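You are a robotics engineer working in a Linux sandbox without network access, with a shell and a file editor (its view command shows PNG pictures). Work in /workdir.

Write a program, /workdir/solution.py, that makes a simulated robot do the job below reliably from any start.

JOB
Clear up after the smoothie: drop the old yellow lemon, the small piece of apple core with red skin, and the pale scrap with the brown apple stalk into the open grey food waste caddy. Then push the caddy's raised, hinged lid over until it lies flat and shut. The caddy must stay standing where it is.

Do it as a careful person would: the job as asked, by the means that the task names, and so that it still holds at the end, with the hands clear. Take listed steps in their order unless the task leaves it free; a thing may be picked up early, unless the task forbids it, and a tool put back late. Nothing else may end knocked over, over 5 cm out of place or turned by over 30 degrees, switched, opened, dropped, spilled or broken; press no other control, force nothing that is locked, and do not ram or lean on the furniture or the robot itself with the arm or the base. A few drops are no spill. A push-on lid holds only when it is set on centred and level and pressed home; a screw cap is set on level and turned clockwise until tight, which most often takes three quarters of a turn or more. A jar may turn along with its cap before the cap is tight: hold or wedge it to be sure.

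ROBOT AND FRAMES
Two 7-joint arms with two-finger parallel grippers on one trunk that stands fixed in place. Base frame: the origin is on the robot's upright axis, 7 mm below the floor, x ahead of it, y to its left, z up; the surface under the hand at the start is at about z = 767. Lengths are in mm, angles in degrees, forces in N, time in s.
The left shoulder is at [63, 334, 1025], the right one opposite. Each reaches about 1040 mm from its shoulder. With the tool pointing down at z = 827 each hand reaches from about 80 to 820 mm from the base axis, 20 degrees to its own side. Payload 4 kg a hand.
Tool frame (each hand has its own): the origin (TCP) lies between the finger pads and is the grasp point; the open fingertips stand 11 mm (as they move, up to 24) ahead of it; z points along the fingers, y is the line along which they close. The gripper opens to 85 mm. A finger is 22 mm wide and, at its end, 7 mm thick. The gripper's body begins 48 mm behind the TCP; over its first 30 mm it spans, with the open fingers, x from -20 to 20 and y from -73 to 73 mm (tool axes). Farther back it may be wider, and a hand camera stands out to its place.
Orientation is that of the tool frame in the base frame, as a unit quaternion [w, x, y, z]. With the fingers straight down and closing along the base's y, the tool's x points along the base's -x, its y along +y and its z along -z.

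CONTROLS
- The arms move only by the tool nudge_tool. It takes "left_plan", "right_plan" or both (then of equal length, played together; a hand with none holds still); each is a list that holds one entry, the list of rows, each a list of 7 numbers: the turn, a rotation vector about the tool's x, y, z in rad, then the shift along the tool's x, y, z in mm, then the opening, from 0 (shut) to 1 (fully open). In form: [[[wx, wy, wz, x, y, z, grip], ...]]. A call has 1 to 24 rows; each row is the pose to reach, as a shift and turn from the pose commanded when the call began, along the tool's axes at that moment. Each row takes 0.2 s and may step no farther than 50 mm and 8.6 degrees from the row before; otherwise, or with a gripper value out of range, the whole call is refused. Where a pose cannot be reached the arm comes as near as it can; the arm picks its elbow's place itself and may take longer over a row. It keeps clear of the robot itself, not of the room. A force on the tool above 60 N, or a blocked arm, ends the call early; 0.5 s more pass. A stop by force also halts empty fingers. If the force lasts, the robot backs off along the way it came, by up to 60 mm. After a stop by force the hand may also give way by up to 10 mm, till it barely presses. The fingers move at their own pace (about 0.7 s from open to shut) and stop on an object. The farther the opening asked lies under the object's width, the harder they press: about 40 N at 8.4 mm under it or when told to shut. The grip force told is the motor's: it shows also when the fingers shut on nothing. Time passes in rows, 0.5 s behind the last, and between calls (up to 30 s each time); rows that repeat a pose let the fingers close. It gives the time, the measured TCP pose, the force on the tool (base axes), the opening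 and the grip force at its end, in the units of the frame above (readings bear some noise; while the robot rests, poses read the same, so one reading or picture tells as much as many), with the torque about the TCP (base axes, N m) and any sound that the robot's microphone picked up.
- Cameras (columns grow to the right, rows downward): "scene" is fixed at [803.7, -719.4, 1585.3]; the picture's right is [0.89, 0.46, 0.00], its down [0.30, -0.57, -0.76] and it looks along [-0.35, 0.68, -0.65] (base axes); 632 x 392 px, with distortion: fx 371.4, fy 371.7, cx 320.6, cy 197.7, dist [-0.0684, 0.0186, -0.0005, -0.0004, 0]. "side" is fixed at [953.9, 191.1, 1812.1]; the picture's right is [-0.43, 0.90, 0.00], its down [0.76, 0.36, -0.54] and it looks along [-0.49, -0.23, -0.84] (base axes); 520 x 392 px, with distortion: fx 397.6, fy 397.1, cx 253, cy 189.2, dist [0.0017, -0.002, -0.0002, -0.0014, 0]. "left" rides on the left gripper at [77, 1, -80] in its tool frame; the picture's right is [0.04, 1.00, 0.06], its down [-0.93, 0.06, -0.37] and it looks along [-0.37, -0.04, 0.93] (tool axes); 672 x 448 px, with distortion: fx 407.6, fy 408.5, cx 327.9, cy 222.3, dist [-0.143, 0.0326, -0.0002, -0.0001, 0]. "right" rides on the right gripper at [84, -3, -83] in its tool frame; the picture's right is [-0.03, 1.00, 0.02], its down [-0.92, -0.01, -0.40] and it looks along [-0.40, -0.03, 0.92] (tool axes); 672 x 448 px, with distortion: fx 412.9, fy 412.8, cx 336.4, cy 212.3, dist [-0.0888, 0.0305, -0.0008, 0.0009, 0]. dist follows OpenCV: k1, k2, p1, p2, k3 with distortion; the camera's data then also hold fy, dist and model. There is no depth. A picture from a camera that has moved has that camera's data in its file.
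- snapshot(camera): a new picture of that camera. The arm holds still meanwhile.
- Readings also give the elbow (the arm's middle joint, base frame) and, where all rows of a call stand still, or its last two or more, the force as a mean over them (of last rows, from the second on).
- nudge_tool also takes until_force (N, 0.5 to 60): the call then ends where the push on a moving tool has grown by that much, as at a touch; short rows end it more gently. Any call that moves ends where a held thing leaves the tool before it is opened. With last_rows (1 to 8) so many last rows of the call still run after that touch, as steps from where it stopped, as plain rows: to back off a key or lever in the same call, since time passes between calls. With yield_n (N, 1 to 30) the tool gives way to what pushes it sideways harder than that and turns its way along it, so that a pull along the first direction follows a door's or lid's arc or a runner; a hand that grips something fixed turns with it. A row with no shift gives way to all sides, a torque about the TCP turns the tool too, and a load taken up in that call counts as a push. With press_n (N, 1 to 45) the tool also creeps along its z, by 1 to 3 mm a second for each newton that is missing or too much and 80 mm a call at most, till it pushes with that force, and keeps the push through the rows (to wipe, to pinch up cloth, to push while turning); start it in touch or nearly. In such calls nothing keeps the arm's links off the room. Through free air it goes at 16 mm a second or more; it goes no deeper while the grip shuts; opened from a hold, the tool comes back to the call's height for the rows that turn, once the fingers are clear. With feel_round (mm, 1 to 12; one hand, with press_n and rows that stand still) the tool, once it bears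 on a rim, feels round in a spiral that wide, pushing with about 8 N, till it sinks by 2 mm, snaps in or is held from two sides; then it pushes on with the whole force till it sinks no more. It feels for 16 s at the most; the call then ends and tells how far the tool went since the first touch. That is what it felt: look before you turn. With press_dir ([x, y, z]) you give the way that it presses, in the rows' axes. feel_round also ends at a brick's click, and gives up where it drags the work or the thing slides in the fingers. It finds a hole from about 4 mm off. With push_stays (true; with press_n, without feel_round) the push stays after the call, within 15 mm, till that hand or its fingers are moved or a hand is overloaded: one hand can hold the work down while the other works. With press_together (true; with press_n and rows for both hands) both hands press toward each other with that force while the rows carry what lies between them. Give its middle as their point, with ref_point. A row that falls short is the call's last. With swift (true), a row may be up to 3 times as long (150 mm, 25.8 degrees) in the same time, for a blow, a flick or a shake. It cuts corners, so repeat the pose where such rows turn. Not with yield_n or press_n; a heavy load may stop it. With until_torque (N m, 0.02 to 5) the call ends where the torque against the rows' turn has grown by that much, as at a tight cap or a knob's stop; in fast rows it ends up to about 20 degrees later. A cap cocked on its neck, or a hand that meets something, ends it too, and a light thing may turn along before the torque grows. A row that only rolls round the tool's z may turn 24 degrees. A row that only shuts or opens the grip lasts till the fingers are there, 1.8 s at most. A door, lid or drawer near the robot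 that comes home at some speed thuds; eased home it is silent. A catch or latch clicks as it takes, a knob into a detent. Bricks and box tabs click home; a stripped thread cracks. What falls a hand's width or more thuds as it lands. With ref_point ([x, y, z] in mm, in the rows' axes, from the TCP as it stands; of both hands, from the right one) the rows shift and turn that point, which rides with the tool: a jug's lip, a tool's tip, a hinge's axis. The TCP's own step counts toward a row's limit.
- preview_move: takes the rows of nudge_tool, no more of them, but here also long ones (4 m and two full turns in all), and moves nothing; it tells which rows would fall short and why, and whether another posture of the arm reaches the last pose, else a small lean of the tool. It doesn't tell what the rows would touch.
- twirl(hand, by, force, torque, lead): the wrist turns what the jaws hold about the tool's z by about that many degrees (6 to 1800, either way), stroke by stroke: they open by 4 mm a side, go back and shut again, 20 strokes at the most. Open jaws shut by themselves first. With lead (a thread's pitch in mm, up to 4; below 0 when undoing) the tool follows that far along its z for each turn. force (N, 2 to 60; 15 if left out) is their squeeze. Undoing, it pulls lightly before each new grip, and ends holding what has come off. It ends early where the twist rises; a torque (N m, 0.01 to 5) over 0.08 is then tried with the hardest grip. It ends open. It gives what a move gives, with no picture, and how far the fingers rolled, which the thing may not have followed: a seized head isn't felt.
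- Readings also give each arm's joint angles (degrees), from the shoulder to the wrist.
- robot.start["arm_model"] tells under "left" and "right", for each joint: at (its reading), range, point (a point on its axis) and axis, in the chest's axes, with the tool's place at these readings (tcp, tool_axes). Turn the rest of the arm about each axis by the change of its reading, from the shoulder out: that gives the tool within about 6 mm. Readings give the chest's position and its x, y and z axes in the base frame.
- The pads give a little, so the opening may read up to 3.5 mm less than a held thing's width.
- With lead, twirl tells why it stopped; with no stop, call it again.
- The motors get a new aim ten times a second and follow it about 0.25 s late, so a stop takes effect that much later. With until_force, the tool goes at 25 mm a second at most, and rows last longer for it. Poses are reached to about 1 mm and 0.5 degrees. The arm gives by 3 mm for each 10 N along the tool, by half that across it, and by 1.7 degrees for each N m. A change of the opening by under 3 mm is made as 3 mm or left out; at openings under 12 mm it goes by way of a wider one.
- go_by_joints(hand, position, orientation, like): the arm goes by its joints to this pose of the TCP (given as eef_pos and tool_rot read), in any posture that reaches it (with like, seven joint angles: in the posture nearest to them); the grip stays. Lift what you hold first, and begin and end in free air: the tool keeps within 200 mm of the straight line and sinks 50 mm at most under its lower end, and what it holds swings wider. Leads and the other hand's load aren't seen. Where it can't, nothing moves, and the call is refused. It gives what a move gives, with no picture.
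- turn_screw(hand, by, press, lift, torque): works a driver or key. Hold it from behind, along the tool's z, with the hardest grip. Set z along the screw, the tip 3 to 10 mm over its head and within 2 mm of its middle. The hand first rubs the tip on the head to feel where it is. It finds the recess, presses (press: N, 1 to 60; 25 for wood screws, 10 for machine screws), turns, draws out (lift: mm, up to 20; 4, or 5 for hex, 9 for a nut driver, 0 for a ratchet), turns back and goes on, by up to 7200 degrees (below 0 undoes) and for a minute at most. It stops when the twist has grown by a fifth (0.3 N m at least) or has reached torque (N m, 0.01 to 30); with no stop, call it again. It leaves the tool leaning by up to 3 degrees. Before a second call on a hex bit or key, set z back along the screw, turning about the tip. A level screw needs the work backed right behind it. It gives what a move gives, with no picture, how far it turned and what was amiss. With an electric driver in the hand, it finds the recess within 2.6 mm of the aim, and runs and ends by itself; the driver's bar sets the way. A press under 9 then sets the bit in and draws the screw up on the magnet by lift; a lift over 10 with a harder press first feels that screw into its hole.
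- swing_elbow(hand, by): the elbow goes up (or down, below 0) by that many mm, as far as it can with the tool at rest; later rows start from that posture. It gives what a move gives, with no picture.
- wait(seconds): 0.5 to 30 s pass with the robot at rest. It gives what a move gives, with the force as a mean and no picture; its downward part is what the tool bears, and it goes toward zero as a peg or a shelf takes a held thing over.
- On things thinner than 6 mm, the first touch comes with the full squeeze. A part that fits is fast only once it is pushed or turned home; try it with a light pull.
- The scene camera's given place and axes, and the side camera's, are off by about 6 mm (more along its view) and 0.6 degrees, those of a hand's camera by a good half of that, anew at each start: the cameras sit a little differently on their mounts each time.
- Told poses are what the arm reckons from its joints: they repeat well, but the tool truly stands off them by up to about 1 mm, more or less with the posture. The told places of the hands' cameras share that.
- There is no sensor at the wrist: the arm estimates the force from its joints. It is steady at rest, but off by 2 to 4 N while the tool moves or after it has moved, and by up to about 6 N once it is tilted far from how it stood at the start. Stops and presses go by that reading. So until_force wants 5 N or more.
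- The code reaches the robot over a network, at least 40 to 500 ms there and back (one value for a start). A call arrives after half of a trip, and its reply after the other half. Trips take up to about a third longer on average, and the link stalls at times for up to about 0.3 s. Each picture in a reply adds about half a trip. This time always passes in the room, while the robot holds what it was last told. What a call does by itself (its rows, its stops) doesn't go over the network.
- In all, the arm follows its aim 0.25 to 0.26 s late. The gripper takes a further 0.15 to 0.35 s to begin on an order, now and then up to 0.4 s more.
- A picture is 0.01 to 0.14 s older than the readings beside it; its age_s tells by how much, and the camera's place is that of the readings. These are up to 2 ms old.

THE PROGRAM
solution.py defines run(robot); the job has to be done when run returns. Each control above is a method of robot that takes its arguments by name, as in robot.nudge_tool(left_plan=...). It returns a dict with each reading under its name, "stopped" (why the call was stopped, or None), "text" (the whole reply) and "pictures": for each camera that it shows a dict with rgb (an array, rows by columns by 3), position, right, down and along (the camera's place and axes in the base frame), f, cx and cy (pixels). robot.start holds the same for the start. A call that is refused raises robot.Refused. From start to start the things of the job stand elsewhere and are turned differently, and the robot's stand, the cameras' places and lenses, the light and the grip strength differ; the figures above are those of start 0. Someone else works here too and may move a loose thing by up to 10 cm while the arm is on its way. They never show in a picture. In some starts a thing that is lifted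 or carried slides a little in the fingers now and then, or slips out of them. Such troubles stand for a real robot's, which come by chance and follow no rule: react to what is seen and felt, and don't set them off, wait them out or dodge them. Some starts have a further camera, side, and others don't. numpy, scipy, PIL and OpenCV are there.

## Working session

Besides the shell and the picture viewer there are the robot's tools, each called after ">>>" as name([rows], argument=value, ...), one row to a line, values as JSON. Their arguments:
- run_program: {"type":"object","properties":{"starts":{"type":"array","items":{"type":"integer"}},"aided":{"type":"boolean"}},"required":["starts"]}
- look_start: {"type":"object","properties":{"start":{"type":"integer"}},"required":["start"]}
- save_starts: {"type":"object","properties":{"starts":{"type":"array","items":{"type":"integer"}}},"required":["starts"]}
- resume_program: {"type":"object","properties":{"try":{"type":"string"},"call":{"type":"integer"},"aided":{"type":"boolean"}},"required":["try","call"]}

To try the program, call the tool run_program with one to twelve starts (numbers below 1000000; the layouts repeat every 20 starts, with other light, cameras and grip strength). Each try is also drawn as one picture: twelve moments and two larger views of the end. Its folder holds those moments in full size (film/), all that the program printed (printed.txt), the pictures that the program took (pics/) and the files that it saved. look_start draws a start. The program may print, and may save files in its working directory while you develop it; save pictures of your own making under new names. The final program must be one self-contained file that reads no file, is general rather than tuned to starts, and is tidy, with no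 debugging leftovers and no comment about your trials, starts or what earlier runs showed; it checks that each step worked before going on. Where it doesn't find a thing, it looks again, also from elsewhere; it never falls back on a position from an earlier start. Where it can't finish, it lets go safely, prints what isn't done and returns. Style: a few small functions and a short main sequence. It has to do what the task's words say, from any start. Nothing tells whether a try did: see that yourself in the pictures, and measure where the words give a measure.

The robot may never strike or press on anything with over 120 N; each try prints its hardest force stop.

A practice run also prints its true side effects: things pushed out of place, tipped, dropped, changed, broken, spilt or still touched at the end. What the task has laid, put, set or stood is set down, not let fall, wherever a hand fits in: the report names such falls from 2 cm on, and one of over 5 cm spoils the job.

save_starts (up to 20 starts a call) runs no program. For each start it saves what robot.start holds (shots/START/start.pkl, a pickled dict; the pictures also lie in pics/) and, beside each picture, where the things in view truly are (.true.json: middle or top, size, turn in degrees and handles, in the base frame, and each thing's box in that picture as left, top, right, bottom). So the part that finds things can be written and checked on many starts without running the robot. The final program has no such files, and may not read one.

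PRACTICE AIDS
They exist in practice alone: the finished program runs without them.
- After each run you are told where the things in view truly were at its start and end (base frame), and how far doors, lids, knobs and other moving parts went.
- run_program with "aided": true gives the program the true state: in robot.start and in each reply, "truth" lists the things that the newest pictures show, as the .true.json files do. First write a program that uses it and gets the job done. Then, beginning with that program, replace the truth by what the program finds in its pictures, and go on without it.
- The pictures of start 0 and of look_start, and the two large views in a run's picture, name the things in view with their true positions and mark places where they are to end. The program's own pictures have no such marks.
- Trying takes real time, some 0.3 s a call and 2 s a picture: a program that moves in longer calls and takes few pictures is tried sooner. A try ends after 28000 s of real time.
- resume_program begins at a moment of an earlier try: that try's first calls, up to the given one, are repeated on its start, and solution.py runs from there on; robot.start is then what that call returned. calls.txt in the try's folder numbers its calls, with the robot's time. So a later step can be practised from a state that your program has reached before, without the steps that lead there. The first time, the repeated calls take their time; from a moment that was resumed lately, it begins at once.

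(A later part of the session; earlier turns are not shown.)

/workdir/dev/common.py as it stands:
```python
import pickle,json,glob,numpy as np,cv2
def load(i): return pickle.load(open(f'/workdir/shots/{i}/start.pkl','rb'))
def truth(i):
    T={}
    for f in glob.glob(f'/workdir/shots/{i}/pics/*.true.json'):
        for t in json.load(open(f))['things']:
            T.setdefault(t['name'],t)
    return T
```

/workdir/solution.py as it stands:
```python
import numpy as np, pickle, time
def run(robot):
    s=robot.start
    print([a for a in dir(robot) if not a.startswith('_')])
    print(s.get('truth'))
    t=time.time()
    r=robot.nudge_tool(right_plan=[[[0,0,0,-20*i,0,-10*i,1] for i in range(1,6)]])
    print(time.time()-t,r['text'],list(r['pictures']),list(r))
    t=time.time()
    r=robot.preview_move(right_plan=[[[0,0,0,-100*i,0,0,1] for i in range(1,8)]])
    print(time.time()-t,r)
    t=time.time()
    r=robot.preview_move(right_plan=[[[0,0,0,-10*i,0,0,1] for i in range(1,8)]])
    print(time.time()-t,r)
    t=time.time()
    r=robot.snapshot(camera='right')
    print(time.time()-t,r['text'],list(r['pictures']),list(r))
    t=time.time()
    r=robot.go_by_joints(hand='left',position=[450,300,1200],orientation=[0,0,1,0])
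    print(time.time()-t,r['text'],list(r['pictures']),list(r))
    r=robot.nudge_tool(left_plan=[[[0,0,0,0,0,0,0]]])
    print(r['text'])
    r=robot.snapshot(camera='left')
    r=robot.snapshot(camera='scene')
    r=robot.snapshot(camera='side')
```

>>> run_program(starts=[0], aided=true)

```text
start 0: the program ran to its end; ended at 8 s after 9 calls; force stops 0; side effects: none; picture: runs/003_start0/film.png
truly, at the start (base frame, mm): apple core scrap middle [795.0, 35.0, 780.0], turned -29.0 degrees; caddy top [477.0, -249.0, 771.0], turned -102.0 degrees; apple stalk scrap middle [684.0, 103.0, 778.0], turned 100.0 degrees; lemon middle [461.0, 208.0, 794.0], turned -98.0 degrees; food waste caddy lid middle [567.0, -268.0, 1051.0], turned to 85.0 degrees (shut 0.0, open 108.0); food waste caddy handle middle [568.0, -269.0, 919.0], turned to -94.0 degrees (shut -94.0, open 94.0); apple piece middle [548.0, 299.0, 933.0], turned 131.0 degrees; apple piece middle [540.0, 320.0, 937.0], turned -85.0 degrees; food waste caddy middle [477.0, -249.0, 860.0], turned -102.0 degrees
truly, at the end (base frame, mm): apple core scrap middle [795.0, 35.0, 780.0], turned -29.0 degrees; caddy top [477.0, -249.0, 771.0], turned -102.0 degrees; apple stalk scrap middle [684.0, 103.0, 778.0], turned 100.0 degrees; lemon middle [461.0, 208.0, 794.0], turned -98.0 degrees; food waste caddy lid middle [567.0, -268.0, 1051.0], turned to 85.0 degrees (shut 0.0, open 108.0); apple piece middle [540.0, 320.0, 937.0], turned -85.0 degrees; apple piece middle [548.0, 299.0, 933.0], turned 131.0 degrees; raspberry middle [562.0, 298.0, 936.0], turned 176.0 degrees; apple piece middle [581.0, 309.0, 943.0], turned 56.0 degrees; apple piece middle [563.0, 347.0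, 940.0], turned -90.0 degrees; raspberry middle [568.0, 316.0, 930.0], turned -82.0 degrees; apple piece middle [583.0, 327.0, 936.0], turned -90.0 degrees; apple piece middle [539.0, 335.0, 915.0], turned -87.0 degrees; raspberry middle [562.0, 332.0, 924.0], turned 57.0 degrees; raspberry middle [554.0, 318.0, 919.0], turned 42.0 degrees; tall blender cup middle [562.0, 323.0, 887.0], turned 169.0 degrees
truly, parts that move: food waste caddy lid turns from 0 (shut) to 108 (open) degrees: 85 at the start, 85 to 85 on the way, 85 at the end; food waste caddy handle turns from -94 (shut) to 94 (open) degrees: -94 at the start, -94 to -94 on the way, -94 at the end
, -249.0, 926.0], 'now': -94.0, 'shut_open': [-94.0, 94.0]}, {'name': 'apple piece', 'centre': [548.0, 299.0, 933.0], 'size': [34.0, 19.0, 18.0], 'yaw': 131.0, 'tilt': 107, 'foot_top_z': [913.0, 952.0]}, {'name': 'apple piece', 'centre': [540.0, 320.0, 937.0], 'size': [27.0, 28.0, 28.0], 'yaw': -85.0, 'tilt': 12, 'foot_top_z': [919.0, 955.0]}, {'name': 'food waste caddy', 'centre': [477.0, -249.0, 860.0], 'size': [215.0, 189.0, 187.0], 'yaw': -102.0, 'tilt': 0, 'foot_top_z': [767.0, 954.0]}], 'pictures': {}}
0.6137945652008057 taken ['right'] ['stopped', 'text', 'taken', 'truth', 'pictures']
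2.4488143920898438 clock: 5.7
left_eef_pos: [450.4, 300.4, 1200.3]
left_tool_rot: [-0.001, 0.0, 1.0, 0.001]
left_ft_force: [-1.1, -1.7, -0.5]
left_moment: [0.19, -0.07, -0.01]
left_opening: 85.1
left_grasp_force: 0.0
left_joint angles: [-32.5, 19.4, -58.7, 63.4, 17.2, 105.7, 160.0]
left_elbow: [169.1, 409.1, 1424.1]
right_eef_pos: [357.1, -204.6, 1279.7]
right_tool_rot: [-0.001, 0.0, 1.0, 0.0]
right_ft_force: [0.0, 0.7, -0.4]
right_moment: [-0.1, 0.11, 0.15]
right_opening: 85.1
right_grasp_force: 0.1
right_joint angles: [21.9, 6.1, -0.9, 56.3, 0.1, 117.7, 157.2]
right_elbow: [103.0, -318.0, 1443.0]
chest position: [0.0, -0.0, 1025.0]
chest axes: [[1.0, 0.0, 0.0], [0.0, 1.0, 0.0], [0.0, 0.0, 1.0]] [] ['stopped', 'text', 'clock', 'left_eef_pos', 'left_tool_rot', 'left_ft_force', 'left_moment', 'left_opening', 'left_grasp_force', 'left_joint angles', 'left_elbow', 'right_eef_pos', 'right_tool_rot', 'right_ft_force', 'right_moment', 'right_opening', 'right_grasp_force', 'right_joint angles', 'right_elbow', 'chest position', 'chest axes', 'truth', 'pictures']
clock: 7.6
left_eef_pos: [450.3, 300.2, 1200.2]
left_tool_rot: [-0.001, 0.0, 1.0, 0.001]
left_ft_force: [-1.0, -1.8, -0.6]
left_mean force: [-1.07, -1.78, -0.57]
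left_moment: [0.19, -0.08, -0.02]
left_opening: 0.0
left_grasp_force: 32.2
left_joint angles: [-32.5, 19.4, -58.7, 63.4, 17.2, 105.6, 160.0]
left_elbow: [169.1, 409.1, 1424.1]
right_eef_pos: [357.0, -204.6, 1279.8]
right_tool_rot: [-0.001, 0.0, 1.0, 0.0]
right_ft_force: [-0.1, 0.5, -0.4]
right_mean force: [-0.11, 0.61, -0.35]
right_moment: [-0.07, 0.09, 0.16]
right_opening: 85.1
right_grasp_force: 0.0
right_joint angles: [21.9, 6.1, -0.9, 56.3, 0.1, 117.7, 157.2]
right_elbow: [103.0, -318.0, 1443.0]
left joints allow a turn about the tool's z of: [40.0, -350.0]
chest position: [0.0, -0.0, 1025.0]
chest axes: [[1.0, 0.0, 0.0], [0.0, 1.0, 0.0], [0.0, 0.0, 1.0]]
```

```bash
cd /workdir/runs/003_start0; ls . pics film; cat calls.txt; grep -v "^left_\|^chest" printed.txt | cut -c1-900 | head -40
```

```text
.:
calls.txt
film
film.png
pics
printed.txt
solution.py

film:
00_0s.png
01_0s.png
02_6s.png
03_6s.png
04_6s.png
05_6s.png
06_8s.png
07_8s.png
08_8s.png
09_8s.png
10_8s.png
11_8s.png

pics:
000_left.json
000_left.png
000_right.json
000_right.png
000_scene.json
000_scene.png
000_side.json
000_side.png
004_right.json
004_right.png
008_left.json
008_left.png
009_scene.json
009_scene.png
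010_side.json
010_side.png
1 1.4 s nudge_tool
2 1.5 s preview_move
3 1.6 s preview_move
4 1.7 s snapshot
5 5.7 s go_by_joints
6 7.6 s nudge_tool
7 7.7 s snapshot
8 7.8 s snapshot
9 8.0 s snapshot
['Refused', 'start']
[{'name': 'apple core scrap', 'centre': [795.0, 35.0, 780.0], 'size': [28.0, 35.0, 13.0], 'yaw': -29.0, 'tilt': 0, 'foot_top_z': [774.0, 787.0]}, {'name': 'caddy', 'top': [477.0, -249.0, 771.0], 'size': [159.0, 133.0], 'yaw': -102.0}, {'name': 'apple stalk scrap', 'centre': [684.0, 103.0, 778.0], 'size': [17.0, 49.0, 9.0], 'yaw': 100.0, 'tilt': 0, 'foot_top_z': [774.0, 783.0]}, {'name': 'lemon', 'centre': [461.0, 208.0, 794.0], 'size': [81.0, 56.0, 55.0], 'yaw': -98.0, 'tilt': 0, 'foot_top_z': [767.0, 821.0]}, {'name': 'food waste caddy lid', 'centre': [567.0, -268.0, 1051.0], 'handles': [[557.0, -266.0, 1150.0]], 'moves': 'turns', 'axis': [0.21, 0.98, 0.0], 'pivot': [569.0, -269.0, 955.0], 'now': 85.0, 'shut_open': [0.0, 108.0]}, {'name': 'food waste caddy handle', 'centre': [568.0, -269.0, 919.0], 'handles': [[600.0, -276.0, 917.0]], 'moves': 'turns', 'axis': [-0.21, -0.98, 0.0], 'pivo
1.0022764205932617 clock: 1.4
right_eef_pos: [356.3, -204.7, 1279.5]
right_tool_rot: [-0.001, 0.0, 1.0, 0.0]
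right_ft_force: [-0.3, -0.3, 0.3]
right_moment: [0.11, 0.01, 0.09]
right_opening: 85.1
right_grasp_force: 0.0
right_joint angles: [21.8, 6.0, -1.0, 56.4, 0.0, 117.7, 157.2]
right_elbow: [102.1, -319.0, 1443.0]
right hand out of reach, approached as far as the arm can: row 3 (row 3: joint 6 at its end (1 is at the shoulder); short by 22.0 mm and 0.0 degrees)
right joints allow a turn about the tool's z of: [330.0, -20.0]
0.20307564735412598 {'stopped': None, 'text': 'right hand would fall short: row 1, 2, 3, 4, 5, 6, 7 (row 1: joint 6 at its end (1 is at the shoulder); short by 70.0 mm and 0.0 degrees; no clear posture reaches the last pose from here)', 'right hand would fall short': 'row 1, 2, 3, 4, 5, 6, 7 (row 1: joint 6 at its end (1 is at the shoulder); short by 70.0 mm and 0.0 degrees; no clear posture reaches the last pose from here)', 'truth': [{'name': 'apple core scrap', 'centre': [795.0, 35.0, 780.0], 'size': [28.0, 35.0, 13.0], 'yaw': -29.0, 'tilt': 0, 'foot_top_z': [774.0, 787.0]}, {'name': 'caddy', 'top': [477.0, -249.0, 771.0], 'size': [159.0, 133.0], 'yaw': -102.0}, {'name': 'apple stalk scrap', 'centre': [684.0, 103.0, 778.0], 'size': [17.0, 49.0, 9.0], 'yaw': 100.0, 'tilt': 0, 'foot_top_z': [774.0, 783.0]}, {'name': 'lemon', 'centre': [461.0, 208.0, 794.0], 'size': [81.0, 56.0, 55.0], '
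0.13146042823791504 {'stopped': None, 'text': 'right hand would fall short: row 4, 6, 7 (row 4: joint 6 at its end (1 is at the shoulder); short by 10.0 mm and 0.0 degrees; no clear posture reaches the last pose from here; it does with the tool turned by [15.0, 0.0, 0.0] degrees about the base axes)', 'right hand would fall short': 'row 4, 6, 7 (row 4: joint 6 at its end (1 is at the shoulder); short by 10.0 mm and 0.0 degrees; no clear posture reaches the last pose from here; it does with the tool turned by [15.0, 0.0, 0.0] degrees about the base axes)', 'truth': [{'name': 'apple core scrap', 'centre': [795.0, 35.0, 780.0], 'size': [28.0, 35.0, 13.0], 'yaw': -29.0, 'tilt': 0, 'foot_top_z': [774.0, 787.0]}, {'name': 'caddy', 'top': [477.0, -249.0, 771.0], 'size': [159.0, 133.0], 'yaw': -102.0}, {'name': 'apple stalk scrap', 'centre': [684.0, 103.0, 778.0], 'size': [17.0, 49.0, 9.0], 'yaw
0.6137945652008057 taken ['right'] ['stopped', 'text', 'taken', 'truth', 'pictures']
2.4488143920898438 clock: 5.7
right_eef_pos: [357.1, -204.6, 1279.7]
right_tool_rot: [-0.001, 0.0, 1.0, 0.0]
right_ft_force: [0.0, 0.7, -0.4]
right_moment: [-0.1, 0.11, 0.15]
right_opening: 85.1
right_grasp_force: 0.1
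right_joint angles: [21.9, 6.1, -0.9, 56.3, 0.1, 117.7, 157.2]
right_elbow: [103.0, -318.0, 1443.0]
clock: 7.6
right_eef_pos: [357.0, -204.6, 1279.8]
right_tool_rot: [-0.001, 0.0, 1.0, 0.0]
right_ft_force: [-0.1, 0.5, -0.4]
right_mean force: [-0.11, 0.61, -0.35]
right_moment: [-0.07, 0.09, 0.16]
right_opening: 85.1
right_grasp_force: 0.0
right_joint angles: [21.9, 6.1, -0.9, 56.3, 0.1, 117.7, 157.2]
right_elbow: [103.0, -318.0, 1443.0]
left joints allow a turn about the tool's z of: [40.0, -350.0]
```

```bash
cd /workdir/dev; cat >> common.py <<'E'
from scipy.spatial.transform import Rotation as Rot
def proj(p,P):
    P=np.asarray(P,float); d=P-np.array(p['position'])
    z=d@np.array(p['along']); x=d@np.array(p['right'])/z; y=d@np.array(p['down'])/z
    k1,k2,p1,p2,k3=p['dist']; r2=x*x+y*y; g=1+k1*r2+k2*r2*r2+k3*r2**3
    return np.stack([p['f']*(x*g+2*p1*x*y+p2*(r2+2*x*x))+p['cx'],p['fy']*(y*g+p1*(r2+2*y*y)+2*p2*x*y)+p['cy']],-1)
def Rq(q): return Rot.from_quat([q[1],q[2],q[3],q[0]]).as_matrix()
def gam(im,g=0.6): return (255*(im/255.)**g).astype(np.uint8)
E
python3 -c "
from common import *
L=[]
for i in range(40):
    s=load(i)
    for c in ['scene','side']:
        p=s['pictures'][c]
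        for h in ['left','right']:
            P=np.array(s[h+'_eef_pos'])+[0,0,110]; uv=proj(p,P); d=np.linalg.norm(P-p['position'])
            sc=p['f']/((P-p['position'])@p['along']); H,W=p['rgb'].shape[:2]
            if 110*sc<uv[0]<W-110*sc and 110*sc<uv[1]<H-110*sc: L.append((-sc,i,c,h))
L.sort(); ims=[]
for sc,i,c,h in L[:24:3]:
    s=load(i);p=s['pictures'][c];T=np.array(s[h+'_eef_pos']);uv=proj(p,T+[0,0,110]);k=400/(360*-sc)
    M=np.array([[k,0,200-k*uv[0]],[0,k,200-k*uv[1]]])
    im=cv2.warpAffine(gam(p['rgb']),M,(400,400),flags=cv2.INTER_CUBIC)
    for Q,col in [(T,(255,0,0)),(s['pictures'][h]['position'],(0,255,0)),(T+[0,0,100],(255,255,0)),(T+[0,0,200],(255,255,0)),(T+[-100,0,150],(0,255,255)),(T+[-100,0,100],(0,255,255))]:
        u=M@np.r_[proj(p,Q),1]; cv2.circle(im,tuple(int(a) for a in u),2,col,-1)
    cv2.putText(im,f'{i} {c} {h} {np.round(p[\"position\"]-T).astype(int)}',(3,15),0,.5,(255,255,0),1); ims.append(im)
cv2.imwrite('h.png',np.vstack([np.hstack(ims[:4]),np.hstack(ims[4:])])[:,:,::-1])
C=np.array([Rq(load(i)[h+'_tool_rot']).T@(load(i)['pictures'][h]['position']-load(i)[h+'_eef_pos']) for i in range(40) for h in ['left','right']]);print(C.min(0),C.max(0))
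"
```

```text
[ 75.04606546  -6.4        -87.2       ] [ 86.60410718   5.9        -79.61040738]
```

View /workdir/dev/h.png

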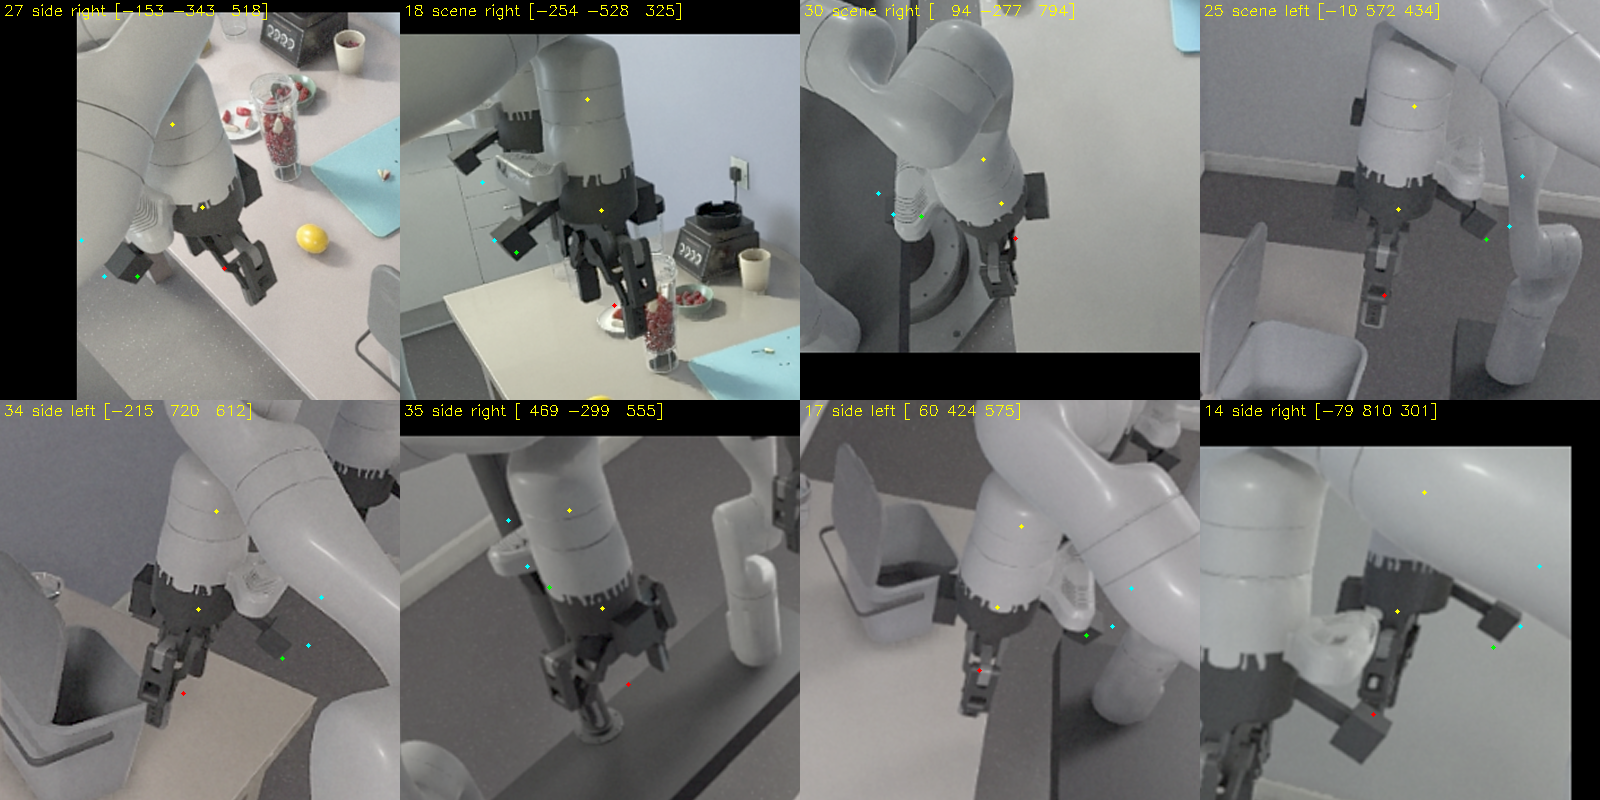

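```bash
cd /workdir/dev; cat > k0.py <<'E'
import numpy as np, cv2, pickle, time
from scipy.spatial.transform import Rotation as Rot
UP=np.array([0,0,1.])
def unit(v): v=np.asarray(v,float); return v/np.linalg.norm(v,axis=-1,keepdims=True)
def hd(a): a=np.radians(a); return np.array([np.cos(a),np.sin(a),0])
def frame(yaw,tilt=0,toward=0):
    x=hd(yaw); R=np.column_stack([x,np.cross(-UP,x),-UP])
    return Rot.from_rotvec(np.radians(tilt)*np.cross(-UP,hd(toward))).as_matrix()@R
class Arm:
    def __init__(s,robot,name):
        s.robot=robot;s.name=name;s.grip=1;s.read(robot.start); s.sh=np.array([63,334 if name=='left' else -334,1025.])
    def read(s,r):
        n=s.name;s.r=r;s.p=np.array(r[n+'_eef_pos']);q=r[n+'_tool_rot'];s.R=Rot.from_quat(q[1:]+q[:1]).as_matrix();s.q=np.array(r[n+'_joint angles']);s.open=r[n+'_opening'];s.f=np.array(r[n+'_ft_force'])
    def az(s,p): return np.degrees(np.arctan2(p[1]-s.sh[1],p[0]-s.sh[0]))
    def go(s,p,R=None,step=40,grip=None,**kw):
        R=s.R if R is None else R; p=np.array(p,float)
        if grip is not None: s.grip=grip
        rv=Rot.from_matrix(s.R.T@R).as_rotvec(); d=s.R.T@(p-s.p)
        n=int(min(24,max(1,np.ceil(np.linalg.norm(d)/step),np.ceil(np.degrees(np.linalg.norm(rv))/8))))
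        r=s.robot.nudge_tool(**{s.name+'_plan':[[[*map(float,rv*i/n),*map(float,d*i/n),s.grip] for i in range(1,n+1)]]},**kw)
        s.read(r)
        extra=[l for l in r['text'].split('\n') if not l.startswith(('left_','right_','chest','clock')) and 'joints allow' not in l]
        print(r['clock'],s.name,p.round(),'err',(s.p-p).round(1),'q',s.q.round(),'f',s.f,'o',s.open,r[s.name+'_grasp_force'],r['stopped'],extra)
        return r
    def snap(s,c=None):
        c=c or s.name; r=s.robot.snapshot(camera=c); s.truth={t['name']:t for t in r.get('truth',[])}; return r['pictures'][c]
E
cat k0.py - > ../solution.py <<'E'
def run(robot):
    np.set_printoptions(suppress=True,linewidth=200)
    T={t['name']:t for t in robot.start['truth']}
    L,R=Arm(robot,'left'),Arm(robot,'right')
    L.go([400,300,1250],frame(100,10,0))
    L.go([500,250,1280],frame(0,35,0)); L.snap()
    R.go([380,-330,1250],frame(-100,10,0))
    R.go([480,-300,1280],frame(0,35,0)); R.snap()
    R.go([380,-450,1280],frame(0,45,0)); R.snap()
    R.go([300,-600,1280],frame(-30,35,-30))
    # close-ups
    for n in ['apple core scrap','apple stalk scrap']:
        c=np.array(T[n]['centre']); a=L.az(c); F=frame(a,25,a)
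        L.go(c+[0,0,330],F); L.snap()
        L.go(c+[0,0,130],F); L.snap()
        L.go(c+[0,0,45],F); L.snap()
        L.go(c+[0,0,330],F)
    c=np.array(T['lemon']['centre']); F=frame(-98)
    L.go(c+[0,0,300],F);L.go(c+[0,0,110],F);L.snap()
    L.go(c,F,20); L.go(c,F,grip=52/85); L.snap()
    L.go(c+[0,0,250],F)
    k=np.array(T['caddy']['top']); F=frame(-102,15,-80)
    L.go(k+[-15,0,270],F); L.snap()
    L.go(k+[-15,0,180],F,15); L.snap(); L.snap('scene')
    L.go(L.p,grip=.85); L.snap()
    L.go(k+[-15,0,290],F); L.snap()
    L.go([400,200,1100],frame(0))
    lid=T['food waste caddy lid']; piv=np.array(lid['pivot']); back=unit((piv-k)*[1,1,0])
    F=frame(-12,10,0)
    def P(a,off=22): a=np.radians(a); return piv+165*(-back*np.cos(a)+UP*np.sin(a))+off*(back*np.sin(a)+UP*np.cos(a))
    R.go(P(92)+[0,0,100],frame(-12,25,0),grip=0);R.go(P(92),F)
    for a in [85,80,75,70,60,50,40,30,20,10]:
        R.go(P(a,22+(85-a)/85*10),F,8); R.snap('scene'); print('lid',R.truth.get('food waste caddy lid',{}).get('now'))
    R.go(P(0,15),F,5,until_force=8); R.snap()
    R.go(P(0,250),F,grip=1); R.snap()
E
```

```text
(no output)
```

>>> run_program(starts=[0], aided=true)

```text
start 0: the program ran to its end; ended at 60 s after 66 calls; force stops 0; side effects: none; picture: runs/004_start0/film.png
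truly, at the start (base frame, mm): apple core scrap middle [795.0, 35.0, 780.0], turned -29.0 degrees; caddy top [477.0, -249.0, 771.0], turned -102.0 degrees; apple stalk scrap middle [684.0, 103.0, 778.0], turned 100.0 degrees; lemon middle [461.0, 208.0, 794.0], turned -98.0 degrees; food waste caddy lid middle [567.0, -268.0, 1051.0], turned to 85.0 degrees (shut 0.0, open 108.0); food waste caddy handle middle [568.0, -269.0, 919.0], turned to -94.0 degrees (shut -94.0, open 94.0); apple piece middle [548.0, 299.0, 933.0], turned 131.0 degrees; apple piece middle [540.0, 320.0, 937.0], turned -85.0 degrees; food waste caddy middle [477.0, -249.0, 860.0], turned -102.0 degrees
truly, at the end (base frame, mm): apple core scrap middle [795.0, 35.0, 780.0], turned -29.0 degrees; caddy top [477.0, -249.0, 771.0], turned -102.0 degrees; apple stalk scrap middle [684.0, 103.0, 778.0], turned 100.0 degrees; lemon middle [521.0, -283.0, 795.0], turned -119.0 degrees; food waste caddy lid middle [567.0, -268.0, 1051.0], turned to 84.9 degrees (shut 0.0, open 108.0); apple piece middle [548.0, 299.0, 933.0], turned 131.0 degrees; apple piece middle [540.0, 320.0, 937.0], turned -85.0 degrees; raspberry middle [554.0, 318.0, 919.0], turned 42.0 degrees; apple piece middle [539.0, 335.0, 915.0], turned -87.0 degrees; raspberry middle [562.0, 332.0, 924.0], turned 57.0 degrees; apple piece middle [563.0, 347.0, 940.0], turned -90.0 degrees; tall blender cup middle [562.0, 323.0, 887.0], turned 169.0 degrees; food waste caddy handle middle [568.0, -269.0, 919.0], turned to -94.0 degrees (shut -94.0, open 94.0); food waste caddy middle [477.0, -249.0, 860.0], turned -102.0 degrees
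truly, parts that move: food waste caddy lid turns from 0 (shut) to 108 (open) degrees: 85 at the start, 84.9 to 85 on the way, 84.9 at the end; food waste caddy handle turns from -94 (shut) to 94 (open) degrees: -94 at the start, -94 to -94 on the way, -94 at the end
right hand out of reach, approached as far as the arm can: row 1 (row 1: joint 6, 7 at its end (1 is at the shoulder); short by 6.0 mm and 4.0 degrees)']
lid 84.9
52.1 right [ 509. -256. 1110.] err [-147.2  -14.9  125. ] q [127. -33.  53.  77.  39. 118. 176.] f [-0.9 -0.4  0.1] o 0.0 32.5 None ['right hand out of reach, approached as far as the arm can: row 1 (row 1: joint 6, 7 at its end (1 is at the shoulder); short by 6.0 mm and 4.0 degrees)']
lid 84.9
53.0 right [ 485. -251. 1098.] err [-121.3  -20.5  134. ] q [127. -33.  53.  78.  39. 117. 176.] f [-0.4  0.  -0.2] o 0.0 31.7 None ['right hand out of reach, approached as far as the arm can: row 1 (row 1: joint 6, 7 at its end (1 is at the shoulder); short by 5.0 mm and 4.0 degrees)']
lid 84.9
53.9 right [ 463. -246. 1082.] err [-98.7 -23.6 147.5] q [128. -34.  52.  79.  40. 118. 176.] f [ 0.7 -0.1  0.1] o 0.0 31.7 None ['right hand out of reach, approached as far as the arm can: row 1 (row 1: joint 6, 7 at its end (1 is at the shoulder); short by 5.0 mm and 4.0 degrees)']
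lid 84.9
55.0 right [ 443. -242. 1062.] err [-78.5 -25.6 160.1] q [129. -36.  50.  81.  41. 117. 175.] f [-0.4 -0.1  0.1] o 0.0 32.6 None ['right hand out of reach, approached as far as the arm can: row 2 (row 2: joint 6, 7 at its end (1 is at the shoulder); short by 8.0 mm and 7.0 degrees)']
lid 84.9
56.1 right [ 427. -238. 1039.] err [-62.1 -27.6 175.1] q [131. -38.  49.  82.  42. 118. 175.] f [-0.6  0.  -0.3] o 0.0 32.2 None ['right hand out of reach, approached as far as the arm can: row 2 (row 2: joint 6, 7 at its end (1 is at the shoulder); short by 9.0 mm and 6.0 degrees)']
lid 84.9
57.0 right [ 415. -236. 1014.] err [-49.8 -28.  194.1] q [132. -39.  48.  84.  44. 117. 175.] f [ 0.3 -0.3 -0.6] o 0.0 31.8 None ['right hand out of reach, approached as far as the arm can: row 1 (row 1: joint 6, 7 at its end (1 is at the shoulder); short by 3.0 mm and 3.0 degrees)']
lid 84.9
58.0 right [ 408. -234.  970.] err [-42.1 -27.8 231.9] q [133. -40.  47.  86.  44. 117. 175.] f [ 0.2 -0.5 -0.6] o 0.0 32.2 None ['right hand out of reach, approached as far as the arm can: row 1 (row 1: joint 6, 7 at its end (1 is at the shoulder); short by 4.0 mm and 2.0 degrees)']
59.4 right [ 408. -234. 1205.] err [-42.4 -27.6  -3.8] q [133. -40.  48.  86.  44. 117. 176.] f [0.  0.1 0.8] o 84.8 0.1 None ['right hand out of reach, approached as far as the arm can: row 1 (row 1: joint 6, 7 at its end (1 is at the shoulder); short by 4.0 mm and 8.0 degrees)']
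```

```bash
cd /workdir/runs/004_start0; head -29 printed.txt | cut -c1-210 | sed 's/  */ /g; s/hand out of reach, approached as far as the arm can//'; ls pics | grep png | tr '\n' ' '
cat > /workdir/dev/mont.py <<'E'
import sys,cv2,numpy as np
out,cols,w=sys.argv[1],int(sys.argv[2]),int(sys.argv[3]); ims=[]
for f in sys.argv[4:]:
    im=cv2.resize(cv2.imread(f),(w,w*2//3),interpolation=cv2.INTER_AREA); cv2.putText(im,'/'.join(x for x in f.split('/')[-3:] if x not in('pics','film'))[:-4],(3,13),0,.42,(0,255,255),1); ims.append(im)
while len(ims)%cols: ims.append(ims[0]*0)
cv2.imwrite(out,np.vstack([np.hstack(ims[i:i+cols]) for i in range(0,len(ims),cols)]))
E
python3 /workdir/dev/mont.py /workdir/dev/a.png 3 540 $(ls pics/*left.png | sed -n '2p;4,5p;7,14p') ../003_start0/pics/008_left.png
```

```text
3.5 left [ 400. 300. 1250.] err [-13.4 -81.2 3.4] q [ -33. 27. -105. 64. 38. 117. 175.] f [-1. -1.3 -0.2] o 85.1 0.0 None ['left : row 7 (row 7: jo
4.2 left [ 500. 250. 1280.] err [-113.4 -31.3 -27.1] q [ -32. 27. -105. 64. 38. 117. 176.] f [-0.3 -0.8 -0.6] o 85.1 0.0 None ['left : row 1 (row 1:
9.1 right [ 380. -330. 1250.] err [-28.5 55.3 3.6] q [120. -27. 58. 73. 32. 117. 176.] f [ 0.2 0.6 -1.1] o 85.1 0.0 None ['right : row 7 (row 7: joint 6
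9.9 right [ 480. -300. 1280.] err [-127.6 25.9 -27.4] q [120. -27. 57. 73. 32. 117. 176.] f [-1.4 1.1 0.3] o 85.1 0.0 None ['right : row 1 (row 1: join
10.8 right [ 380. -450. 1280.] err [-27.5 175.7 -27.4] q [121. -27. 56. 73. 33. 117. 175.] f [-1. 0.4 0.3] o 85.1 0.0 None ['right : row 1 (row 1: joint 
11.7 right [ 300. -600. 1280.] err [ 51.7 323.8 -28.9] q [120. -28. 56. 74. 33. 117. 175.] f [-0.7 0.8 0.2] o 85.1 0.1 None ['right : row 1 (row 1: joint 
12.6 left [ 795. 35. 1110.] err [-405.8 182.1 140.2] q [ -32. 28. -106. 64. 39. 118. 175.] f [-0.7 -0.4 1.2] o 85.1 0.0 None ['left : row 1 (row 1
13.5 left [795. 35. 910.] err [-399.7 178.5 333.5] q [ -30. 30. -108. 66. 42. 117. 175.] f [-1.6 -0.5 -0.8] o 85.1 0.1 None ['left : row 1 (row 1: j
14.4 left [795. 35. 825.] err [-392.9 175.4 409.7] q [ -28. 32. -109. 67. 44. 118. 176.] f [-0.9 -1.4 0.2] o 85.1 0.0 None ['left : row 1 (row 1: j
15.3 left [ 795. 35. 1110.] err [-391. 173.3 123. ] q [ -28. 33. -110. 67. 46. 118. 175.] f [-0.9 -1. 0.4] o 85.1 0.0 None ['left : row 1 (row 1
16.1 left [ 684. 103. 1108.] err [-279.5 104.6 122.8] q [ -28. 33. -110. 68. 46. 117. 176.] f [-0.9 -0.5 1.1] o 85.1 0.1 None ['left : row 1 (row 1
17.0 left [684. 103. 908.] err [-276.1 102.5 318.2] q [ -27. 35. -111. 69. 48. 118. 175.] f [-1.3 -1. 0.5] o 85.1 0.0 None ['left : row 1 (row 1: j
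17.9 left [684. 103. 823.] err [-272.3 99.7 393.9] q [ -26. 37. -113. 71. 50. 117. 175.] f [-1.6 -0.5 0.9] o 85.1 0.1 None ['left : row 1 (row 1: j
18.9 left [ 684. 103. 1108.] err [-271.3 100.3 108. ] q [ -26. 37. -113. 71. 50. 117. 175.] f [-1. -1.2 0.4] o 85.1 0.1 None ['left : row 1 (row 1
23.0 left [ 461. 208. 1094.] err [-0.7 -0.5 0.6] q [-24. 26. -64. 79. 23. 89. 59.] f [-1.3 -1.7 0.6] o 85.1 0.0 None []
25.4 left [461. 208. 904.] err [ 0.5 0.3 -0.6] q [-19. 36. -55. 103. 34. 60. 49.] f [-1.4 -1.1 0.5] o 85.1 0.2 None []
28.0 left [461. 208. 794.] err [-0.5 -0.5 0.5] q [-13. 46. -46. 110. 46. 45. 39.] f [-0.6 -0.8 0.4] o 85.1 0.0 None []
29.3 left [461. 208. 794.] err [-0.2 -0.5 0.9] q [-13. 46. -46. 110. 46. 45. 40.] f [-1.1 -0.6 2.8] o 53.5 3.6 None []
32.1 left [ 461. 208. 1044.] err [-1.1 0.8 -1.9] q [-25. 27. -64. 88. 25. 80. 57.] f [-1.2 -1.6 -1. ] o 53.5 2.7 None []
35.9 left [ 462. -249. 1041.] err [0.6 1. 1.1] q [ 41. 55. -50. 31. 36. 88. 36.] f [-1.4 -1.1 -1.8] o 53.5 2.9 None []
38.7 left [ 462. -249. 951.] err [-1.3 -1.1 -1. ] q [ 36. 58. -51. 47. 39. 74. 32.] f [-1.8 -1.2 0.1] o 53.5 3.4 None []
40.1 left [ 461. -250. 950.] err [0. 0. 0.2] q [ 36. 58. -51. 47. 39. 74. 32.] f [-1.8 -1.1 1.1] o 72.0 0.0 None ['heard: thud']
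42.2 left [ 462. -249. 1061.] err [1.3 0.4 0.1] q [ 43. 56. -50. 25. 36. 92. 38.] f [-1.2 -0.9 0.4] o 72.0 0.0 None []
45.7 left [ 400. 200. 1100.] err [1.8 0.4 0.1] q [ -9. 10. -36. 88. 6. 84. -27.] f [-1.7 -1.8 0.4] o 72.0 0.0 None []
47.0 right [ 596. -275. 1219.] err [-242.6 -0.2 30.9] q [121. -28. 56. 74. 34. 117. 176.] f [-0.8 -0.7 -0.4] o 0.0 32.3 None ['right : row 1 (row 1: joi
47.7 right [ 596. -275. 1119.] err [-241.1 -0. 128.8] q [122. -29. 56. 74. 35. 118. 175.] f [ 0.2 -0.1 -1.1] o 0.0 31.8 None ['right : row 1 (row 1: joi
48.5 right [ 576. -271. 1121.] err [-219.9 -4.2 124. ] q [123. -30. 55. 75. 36. 118. 175.] f [ 0.3 0.1 -0.1] o 0.0 32.2 None ['right : row 1 (row 1: joi
lid 84.9
49.4 right [ 563. -268. 1121.] err [-204.5 -6.2 121.4] q [124. -30. 55. 76. 36. 117. 176.] f [ 0.5 -0.1 -0.5] o 0.0 32.1 None ['right : row 1 (row 1: joi
000_left.png 000_right.png 000_scene.png 000_side.png 003_left.png 007_right.png 009_right.png 012_left.png 014_left.png 017_left.png 020_left.png 022_left.png 024_left.png 029_left.png 033_left.png 037_left.png 039_left.png 040_scene.png 042_left.png 044_left.png 050_scene.png 052_scene.png 054_scene.png 056_scene.png 058_scene.png 060_scene.png 062_scene.png 064_scene.png 066_scene.png 068_scene.png 070_right.png 072_right.png 
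```

View /workdir/dev/a.png

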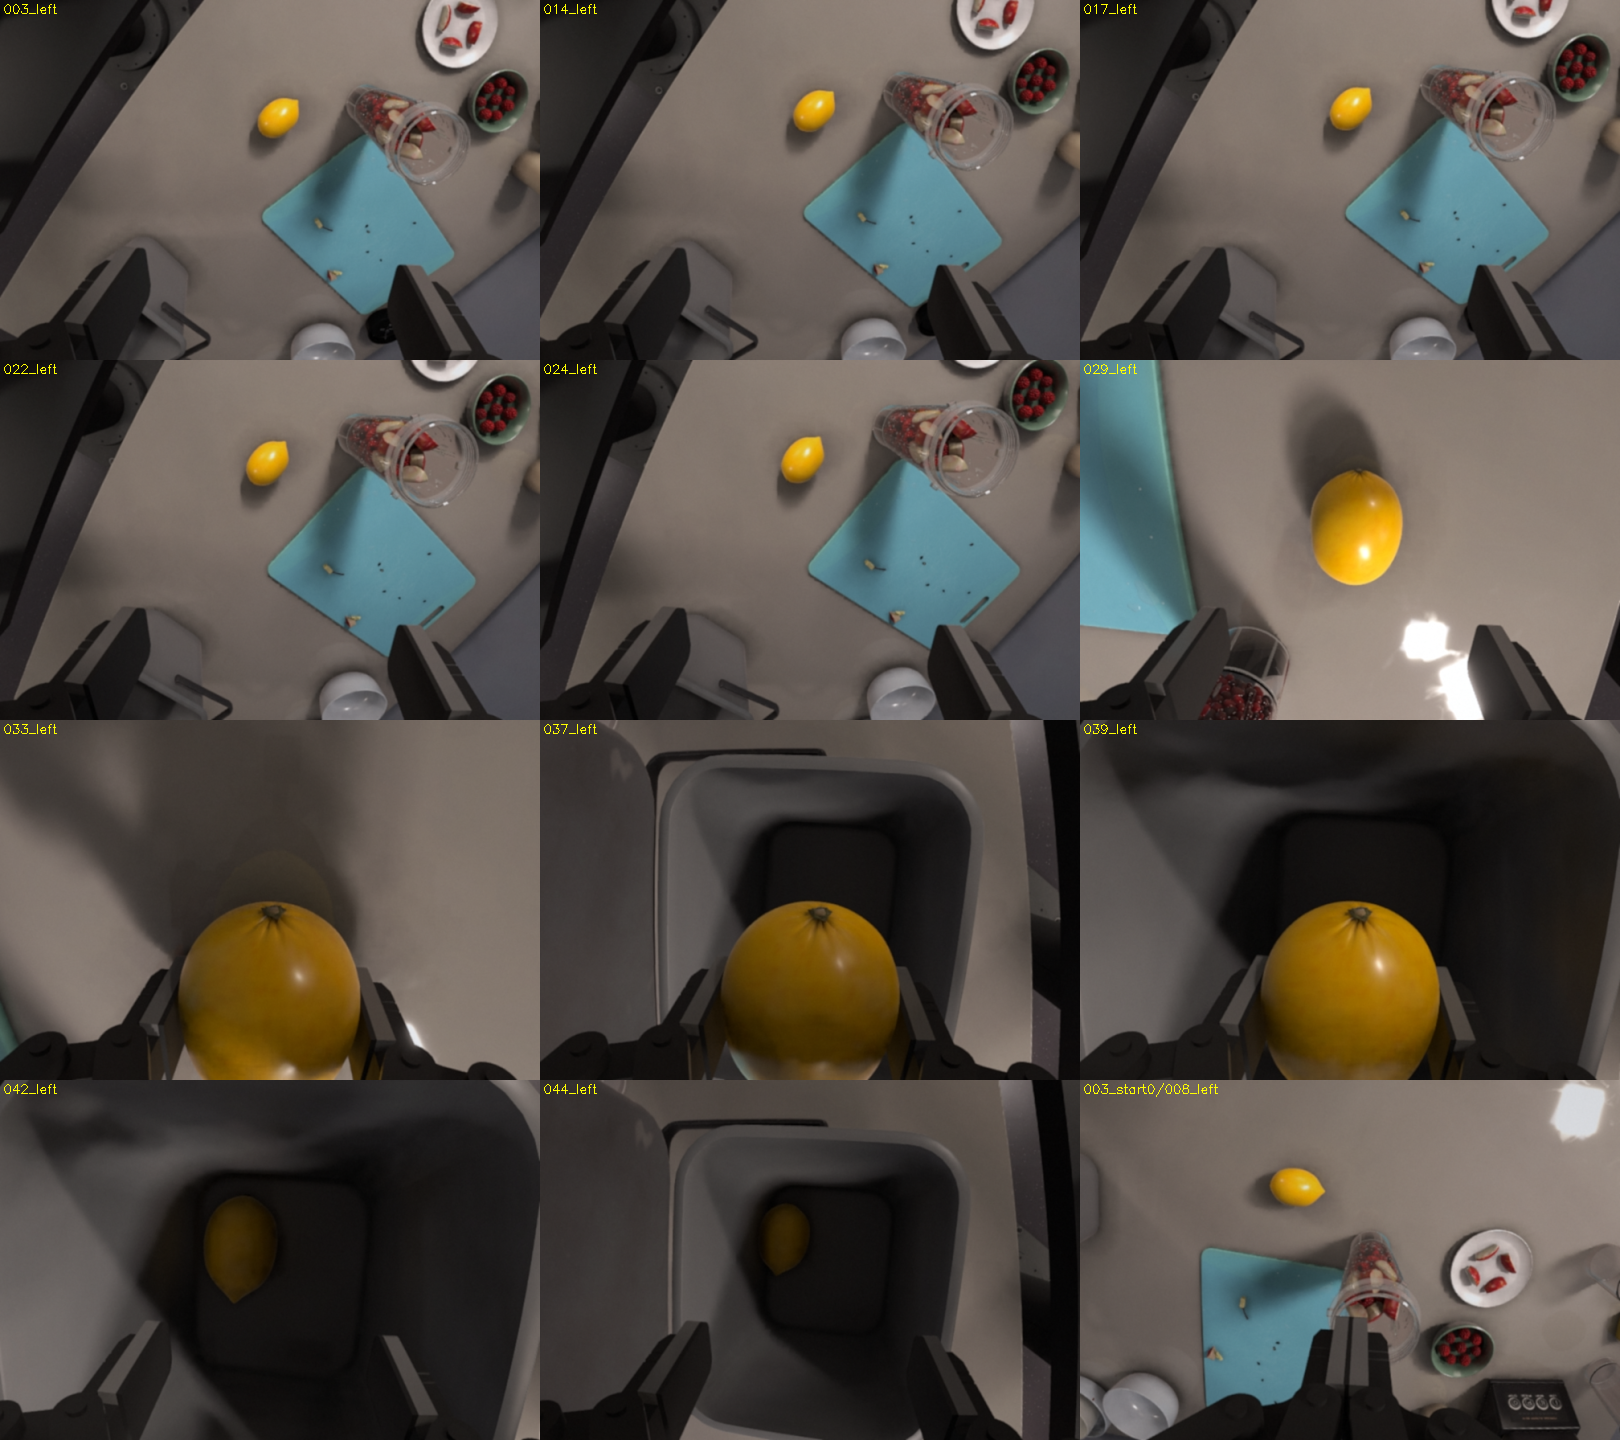

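```bash
cd /workdir/dev; cat > k1.py <<'E'
class Kin:
    def __init__(s,start,name):
        m=start['arm_model'][name]; A=np.array(start['chest axes']); c=np.array(start['chest position'])
        s.at=np.array(m['at']); s.lim=np.array(m['range']); s.pt=np.array(m['point'])@A+c; s.ax=unit(np.array(m['axis'])@A); s.tcp=np.array(m['tcp'])@A+c; s.R=(np.array(m['tool_axes'])@A).T
    def fk(s,q):
        R=np.eye(3);t=np.zeros(3);P=[];A=[]
        for i in range(7):
            P.append(R@s.pt[i]+t);A.append(R@s.ax[i])
            R=R@Rot.from_rotvec(s.ax[i]*np.radians(q[i]-s.at[i])).as_matrix(); t=P[-1]-R@s.pt[i]
        return R@s.tcp+t,R@s.R,np.array(P),np.array(A)
    def ik(s,p,R,q,free=[0,1,3,4,5,6],it=60):
        q=np.array(q,float)
        for _ in range(it):
            p0,R0,P,A=s.fk(q); e=np.r_[(p-p0)/300,Rot.from_matrix(R@R0.T).as_rotvec()]
            J=np.c_[np.cross(A,p0-P)/300,A].T[:,free]
            d=J.T@np.linalg.solve(J@J.T+1e-3*np.eye(6),e); q[free]+=np.degrees(d)/max(1,np.abs(d).max()/.3)
        return q,np.linalg.norm(e)
E
python3 - <<'E'
exec(open('k0.py').read());exec(open('k1.py').read())
from common import load
np.set_printoptions(suppress=True,precision=2,linewidth=200)
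for i in (0,10):
  for h in ['left','right']:
    k=Kin(load(i),h); p,R,P,A=k.fk(np.zeros(7)); print(i,h,k.at,k.lim[:,0],k.lim[:,1],'\n',p,R.round(2).tolist(),'\n',P.round(1).tolist(),'\n',A.round(2).tolist())
for h in ['left','right']:
    print(np.array([load(i)[h+'_joint angles'] for i in range(20)]).round().astype(int).tolist())
k=Kin(load(0),'left');print(k.fk([-32.5, 19.4, -58.7, 63.4, 17.2, 105.7, 160.0])[:2])
k=Kin(load(0),'right');print(k.fk([120, -27, 58, 73, 32, 117, 176])[:2])
E
```

```text
0 left [ 37.96  14.96  -0.45  48.78   0.11 116.22 141.65] [-175. -126. -175.    2. -175. -117. -175.] [175. 126. 175. 145. 175. 117. 175.] 
 [  60.13  328.64 2069.68] [[-1.0, 0.0, 0.0], [-0.0, -1.0, -0.0], [0.0, -0.0, 1.0]] 
 [[60.0, 330.0, 896.6], [60.0, 335.3, 1025.0], [60.0, 341.8, 1235.3], [60.0, 335.4, 1445.7], [60.0, 329.0, 1654.2], [60.0, 328.8, 1760.2], [60.1, 328.6, 1927.6]] 
 [[0.0, 0.0, -1.0], [0.0, 1.0, 0.0], [-0.0, -0.0, 1.0], [0.0, 1.0, 0.0], [0.0, -0.0, 1.0], [-0.0, 1.0, 0.0], [0.0, -0.0, 1.0]]
0 right [ 38.4   -0.85  12.3   67.47   0.16 113.41 153.94] [-175. -126. -175.    2. -175. -117. -175.] [175. 126. 175. 145. 175. 117. 175.] 
 [  60.14 -328.71 2069.68] [[-1.0, -0.0, 0.0], [0.0, -1.0, -0.0], [0.0, -0.0, 1.0]] 
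 [[60.0, -330.0, 896.6], [60.0, -335.3, 1025.0], [60.1, -341.7, 1235.4], [60.0, -335.4, 1445.7], [60.0, -329.1, 1654.2], [60.0, -328.8, 1760.2], [60.1, -328.7, 1927.7]] 
 [[0.0, 0.0, 1.0], [0.0, 1.0, 0.0], [-0.0, 0.0, -1.0], [-0.0, 1.0, 0.0], [-0.0, 0.0, -1.0], [-0.0, 1.0, 0.0], [-0.0, 0.0, -1.0]]
10 left [108.06 -32.05  67.3   92.84  29.76  99.34 141.01] [-175. -126. -175.    2. -175. -117. -175.] [175. 126. 175. 145. 175. 117. 175.] 
 [  60.35  328.71 2069.35] [[-1.0, -0.0, 0.0], [0.0, -1.0, 0.0], [0.0, 0.0, 1.0]] 
 [[60.2, 330.1, 896.3], [60.2, 335.5, 1024.7], [60.2, 341.9, 1235.1], [60.2, 335.4, 1445.5], [60.2, 329.1, 1653.9], [60.2, 328.9, 1759.9], [60.3, 328.7, 1927.4]] 
 [[0.0, 0.0, -1.0], [0.0, 1.0, 0.0], [0.0, -0.0, 1.0], [0.0, 1.0, 0.0], [0.0, -0.0, 1.0], [0.0, 1.0, -0.0], [0.0, 0.0, 1.0]]
10 right [112.54 -37.27  63.69  92.75  33.86 103.25 134.35] [-175. -126. -175.    2. -175. -117. -175.] [175. 126. 175. 145. 175. 117. 175.] 
 [  60.27 -328.55 2069.33] [[-1.0, 0.0, 0.0], [-0.0, -1.0, 0.0], [0.0, 0.0, 1.0]] 
 [[60.2, -329.9, 896.3], [60.2, -335.3, 1024.7], [60.2, -341.7, 1235.0], [60.2, -335.3, 1445.5], [60.3, -328.9, 1653.9], [60.3, -328.7, 1759.8], [60.3, -328.6, 1927.2]] 
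 [[0.0, 0.0, 1.0], [-0.0, 1.0, 0.0], [-0.0, -0.0, -1.0], [-0.0, 1.0, -0.0], [-0.0, -0.0, -1.0], [-0.0, 1.0, -0.0], [-0.0, -0.0, -1.0]]
[[38, 15, 0, 49, 0, 116, 142], [29, 8, -6, 66, 1, 107, 145], [23, 12, -18, 52, 4, 117, 142], [41, 16, 4, 49, -1, 116, 142], [27, 3, -2, 64, 0, 113, 151], [69, -3, 41, 68, 2, 115, 153], [38, 17, -4, 45, 1, 117, 139], [41, 19, -2, 48, 0, 114, 138], [-27, 28, 3, 35, -2, 118, -151], [35, 9, 0, 61, 0, 110, 146], [108, -32, 67, 93, 30, 99, 141], [20, 9, -17, 54, 3, 118, 145], [-108, -18, -80, 90, -18, 93, -152], [-110, -22, -76, 90, -21, 95, -148], [41, 14, 4, 54, -1, 113, 143], [29, 6, -4, 64, 0, 110, 147], [-109, -20, -78, 90, -20, 94, -150], [44, 22, -1, 43, 0, 115, 136], [36, 17, -6, 49, 2, 114, 139], [34, 11, -4, 58, 1, 110, 143]]
[[38, -1, 12, 68, 0, 113, 154], [35, 9, -1, 64, 0, 107, 144], [28, 9, -6, 55, 1, 116, 146], [34, -1, 8, 68, 0, 112, 154], [37, 14, -1, 51, 0, 115, 142], [39, 25, 67, 72, -23, 97, -158], [80, -11, 43, 72, 9, 116, 146], [88, -11, 49, 77, 9, 111, 144], [90, -7, 55, 75, 6, 108, 147], [30, 2, 1, 69, 0, 109, 151], [112, -37, 64, 93, 34, 103, 134], [33, 10, -1, 52, 0, 118, 146], [20, -7, 1, 69, 0, 118, 161], [-109, -22, -77, 90, -21, 95, -148], [92, -9, 55, 74, 8, 111, 146], [29, 7, -5, 63, 1, 110, 147], [86, -16, 58, 71, 15, 117, 158], [84, -14, 44, 79, 10, 111, 143], [32, 0, 5, 69, 0, 111, 153], [28, 4, -3, 66, 0, 109, 149]]
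(array([ 450.35,  300.66, 1200.22]), array([[-1., -0., -0.],
       [-0.,  1.,  0.],
       [ 0.,  0., -1.]]))
(array([ 354.73, -277.89, 1251.  ]), array([[-0.71, -0.7 ,  0.09],
       [-0.7 ,  0.71, -0.03],
       [-0.05, -0.08, -1.  ]]))
```

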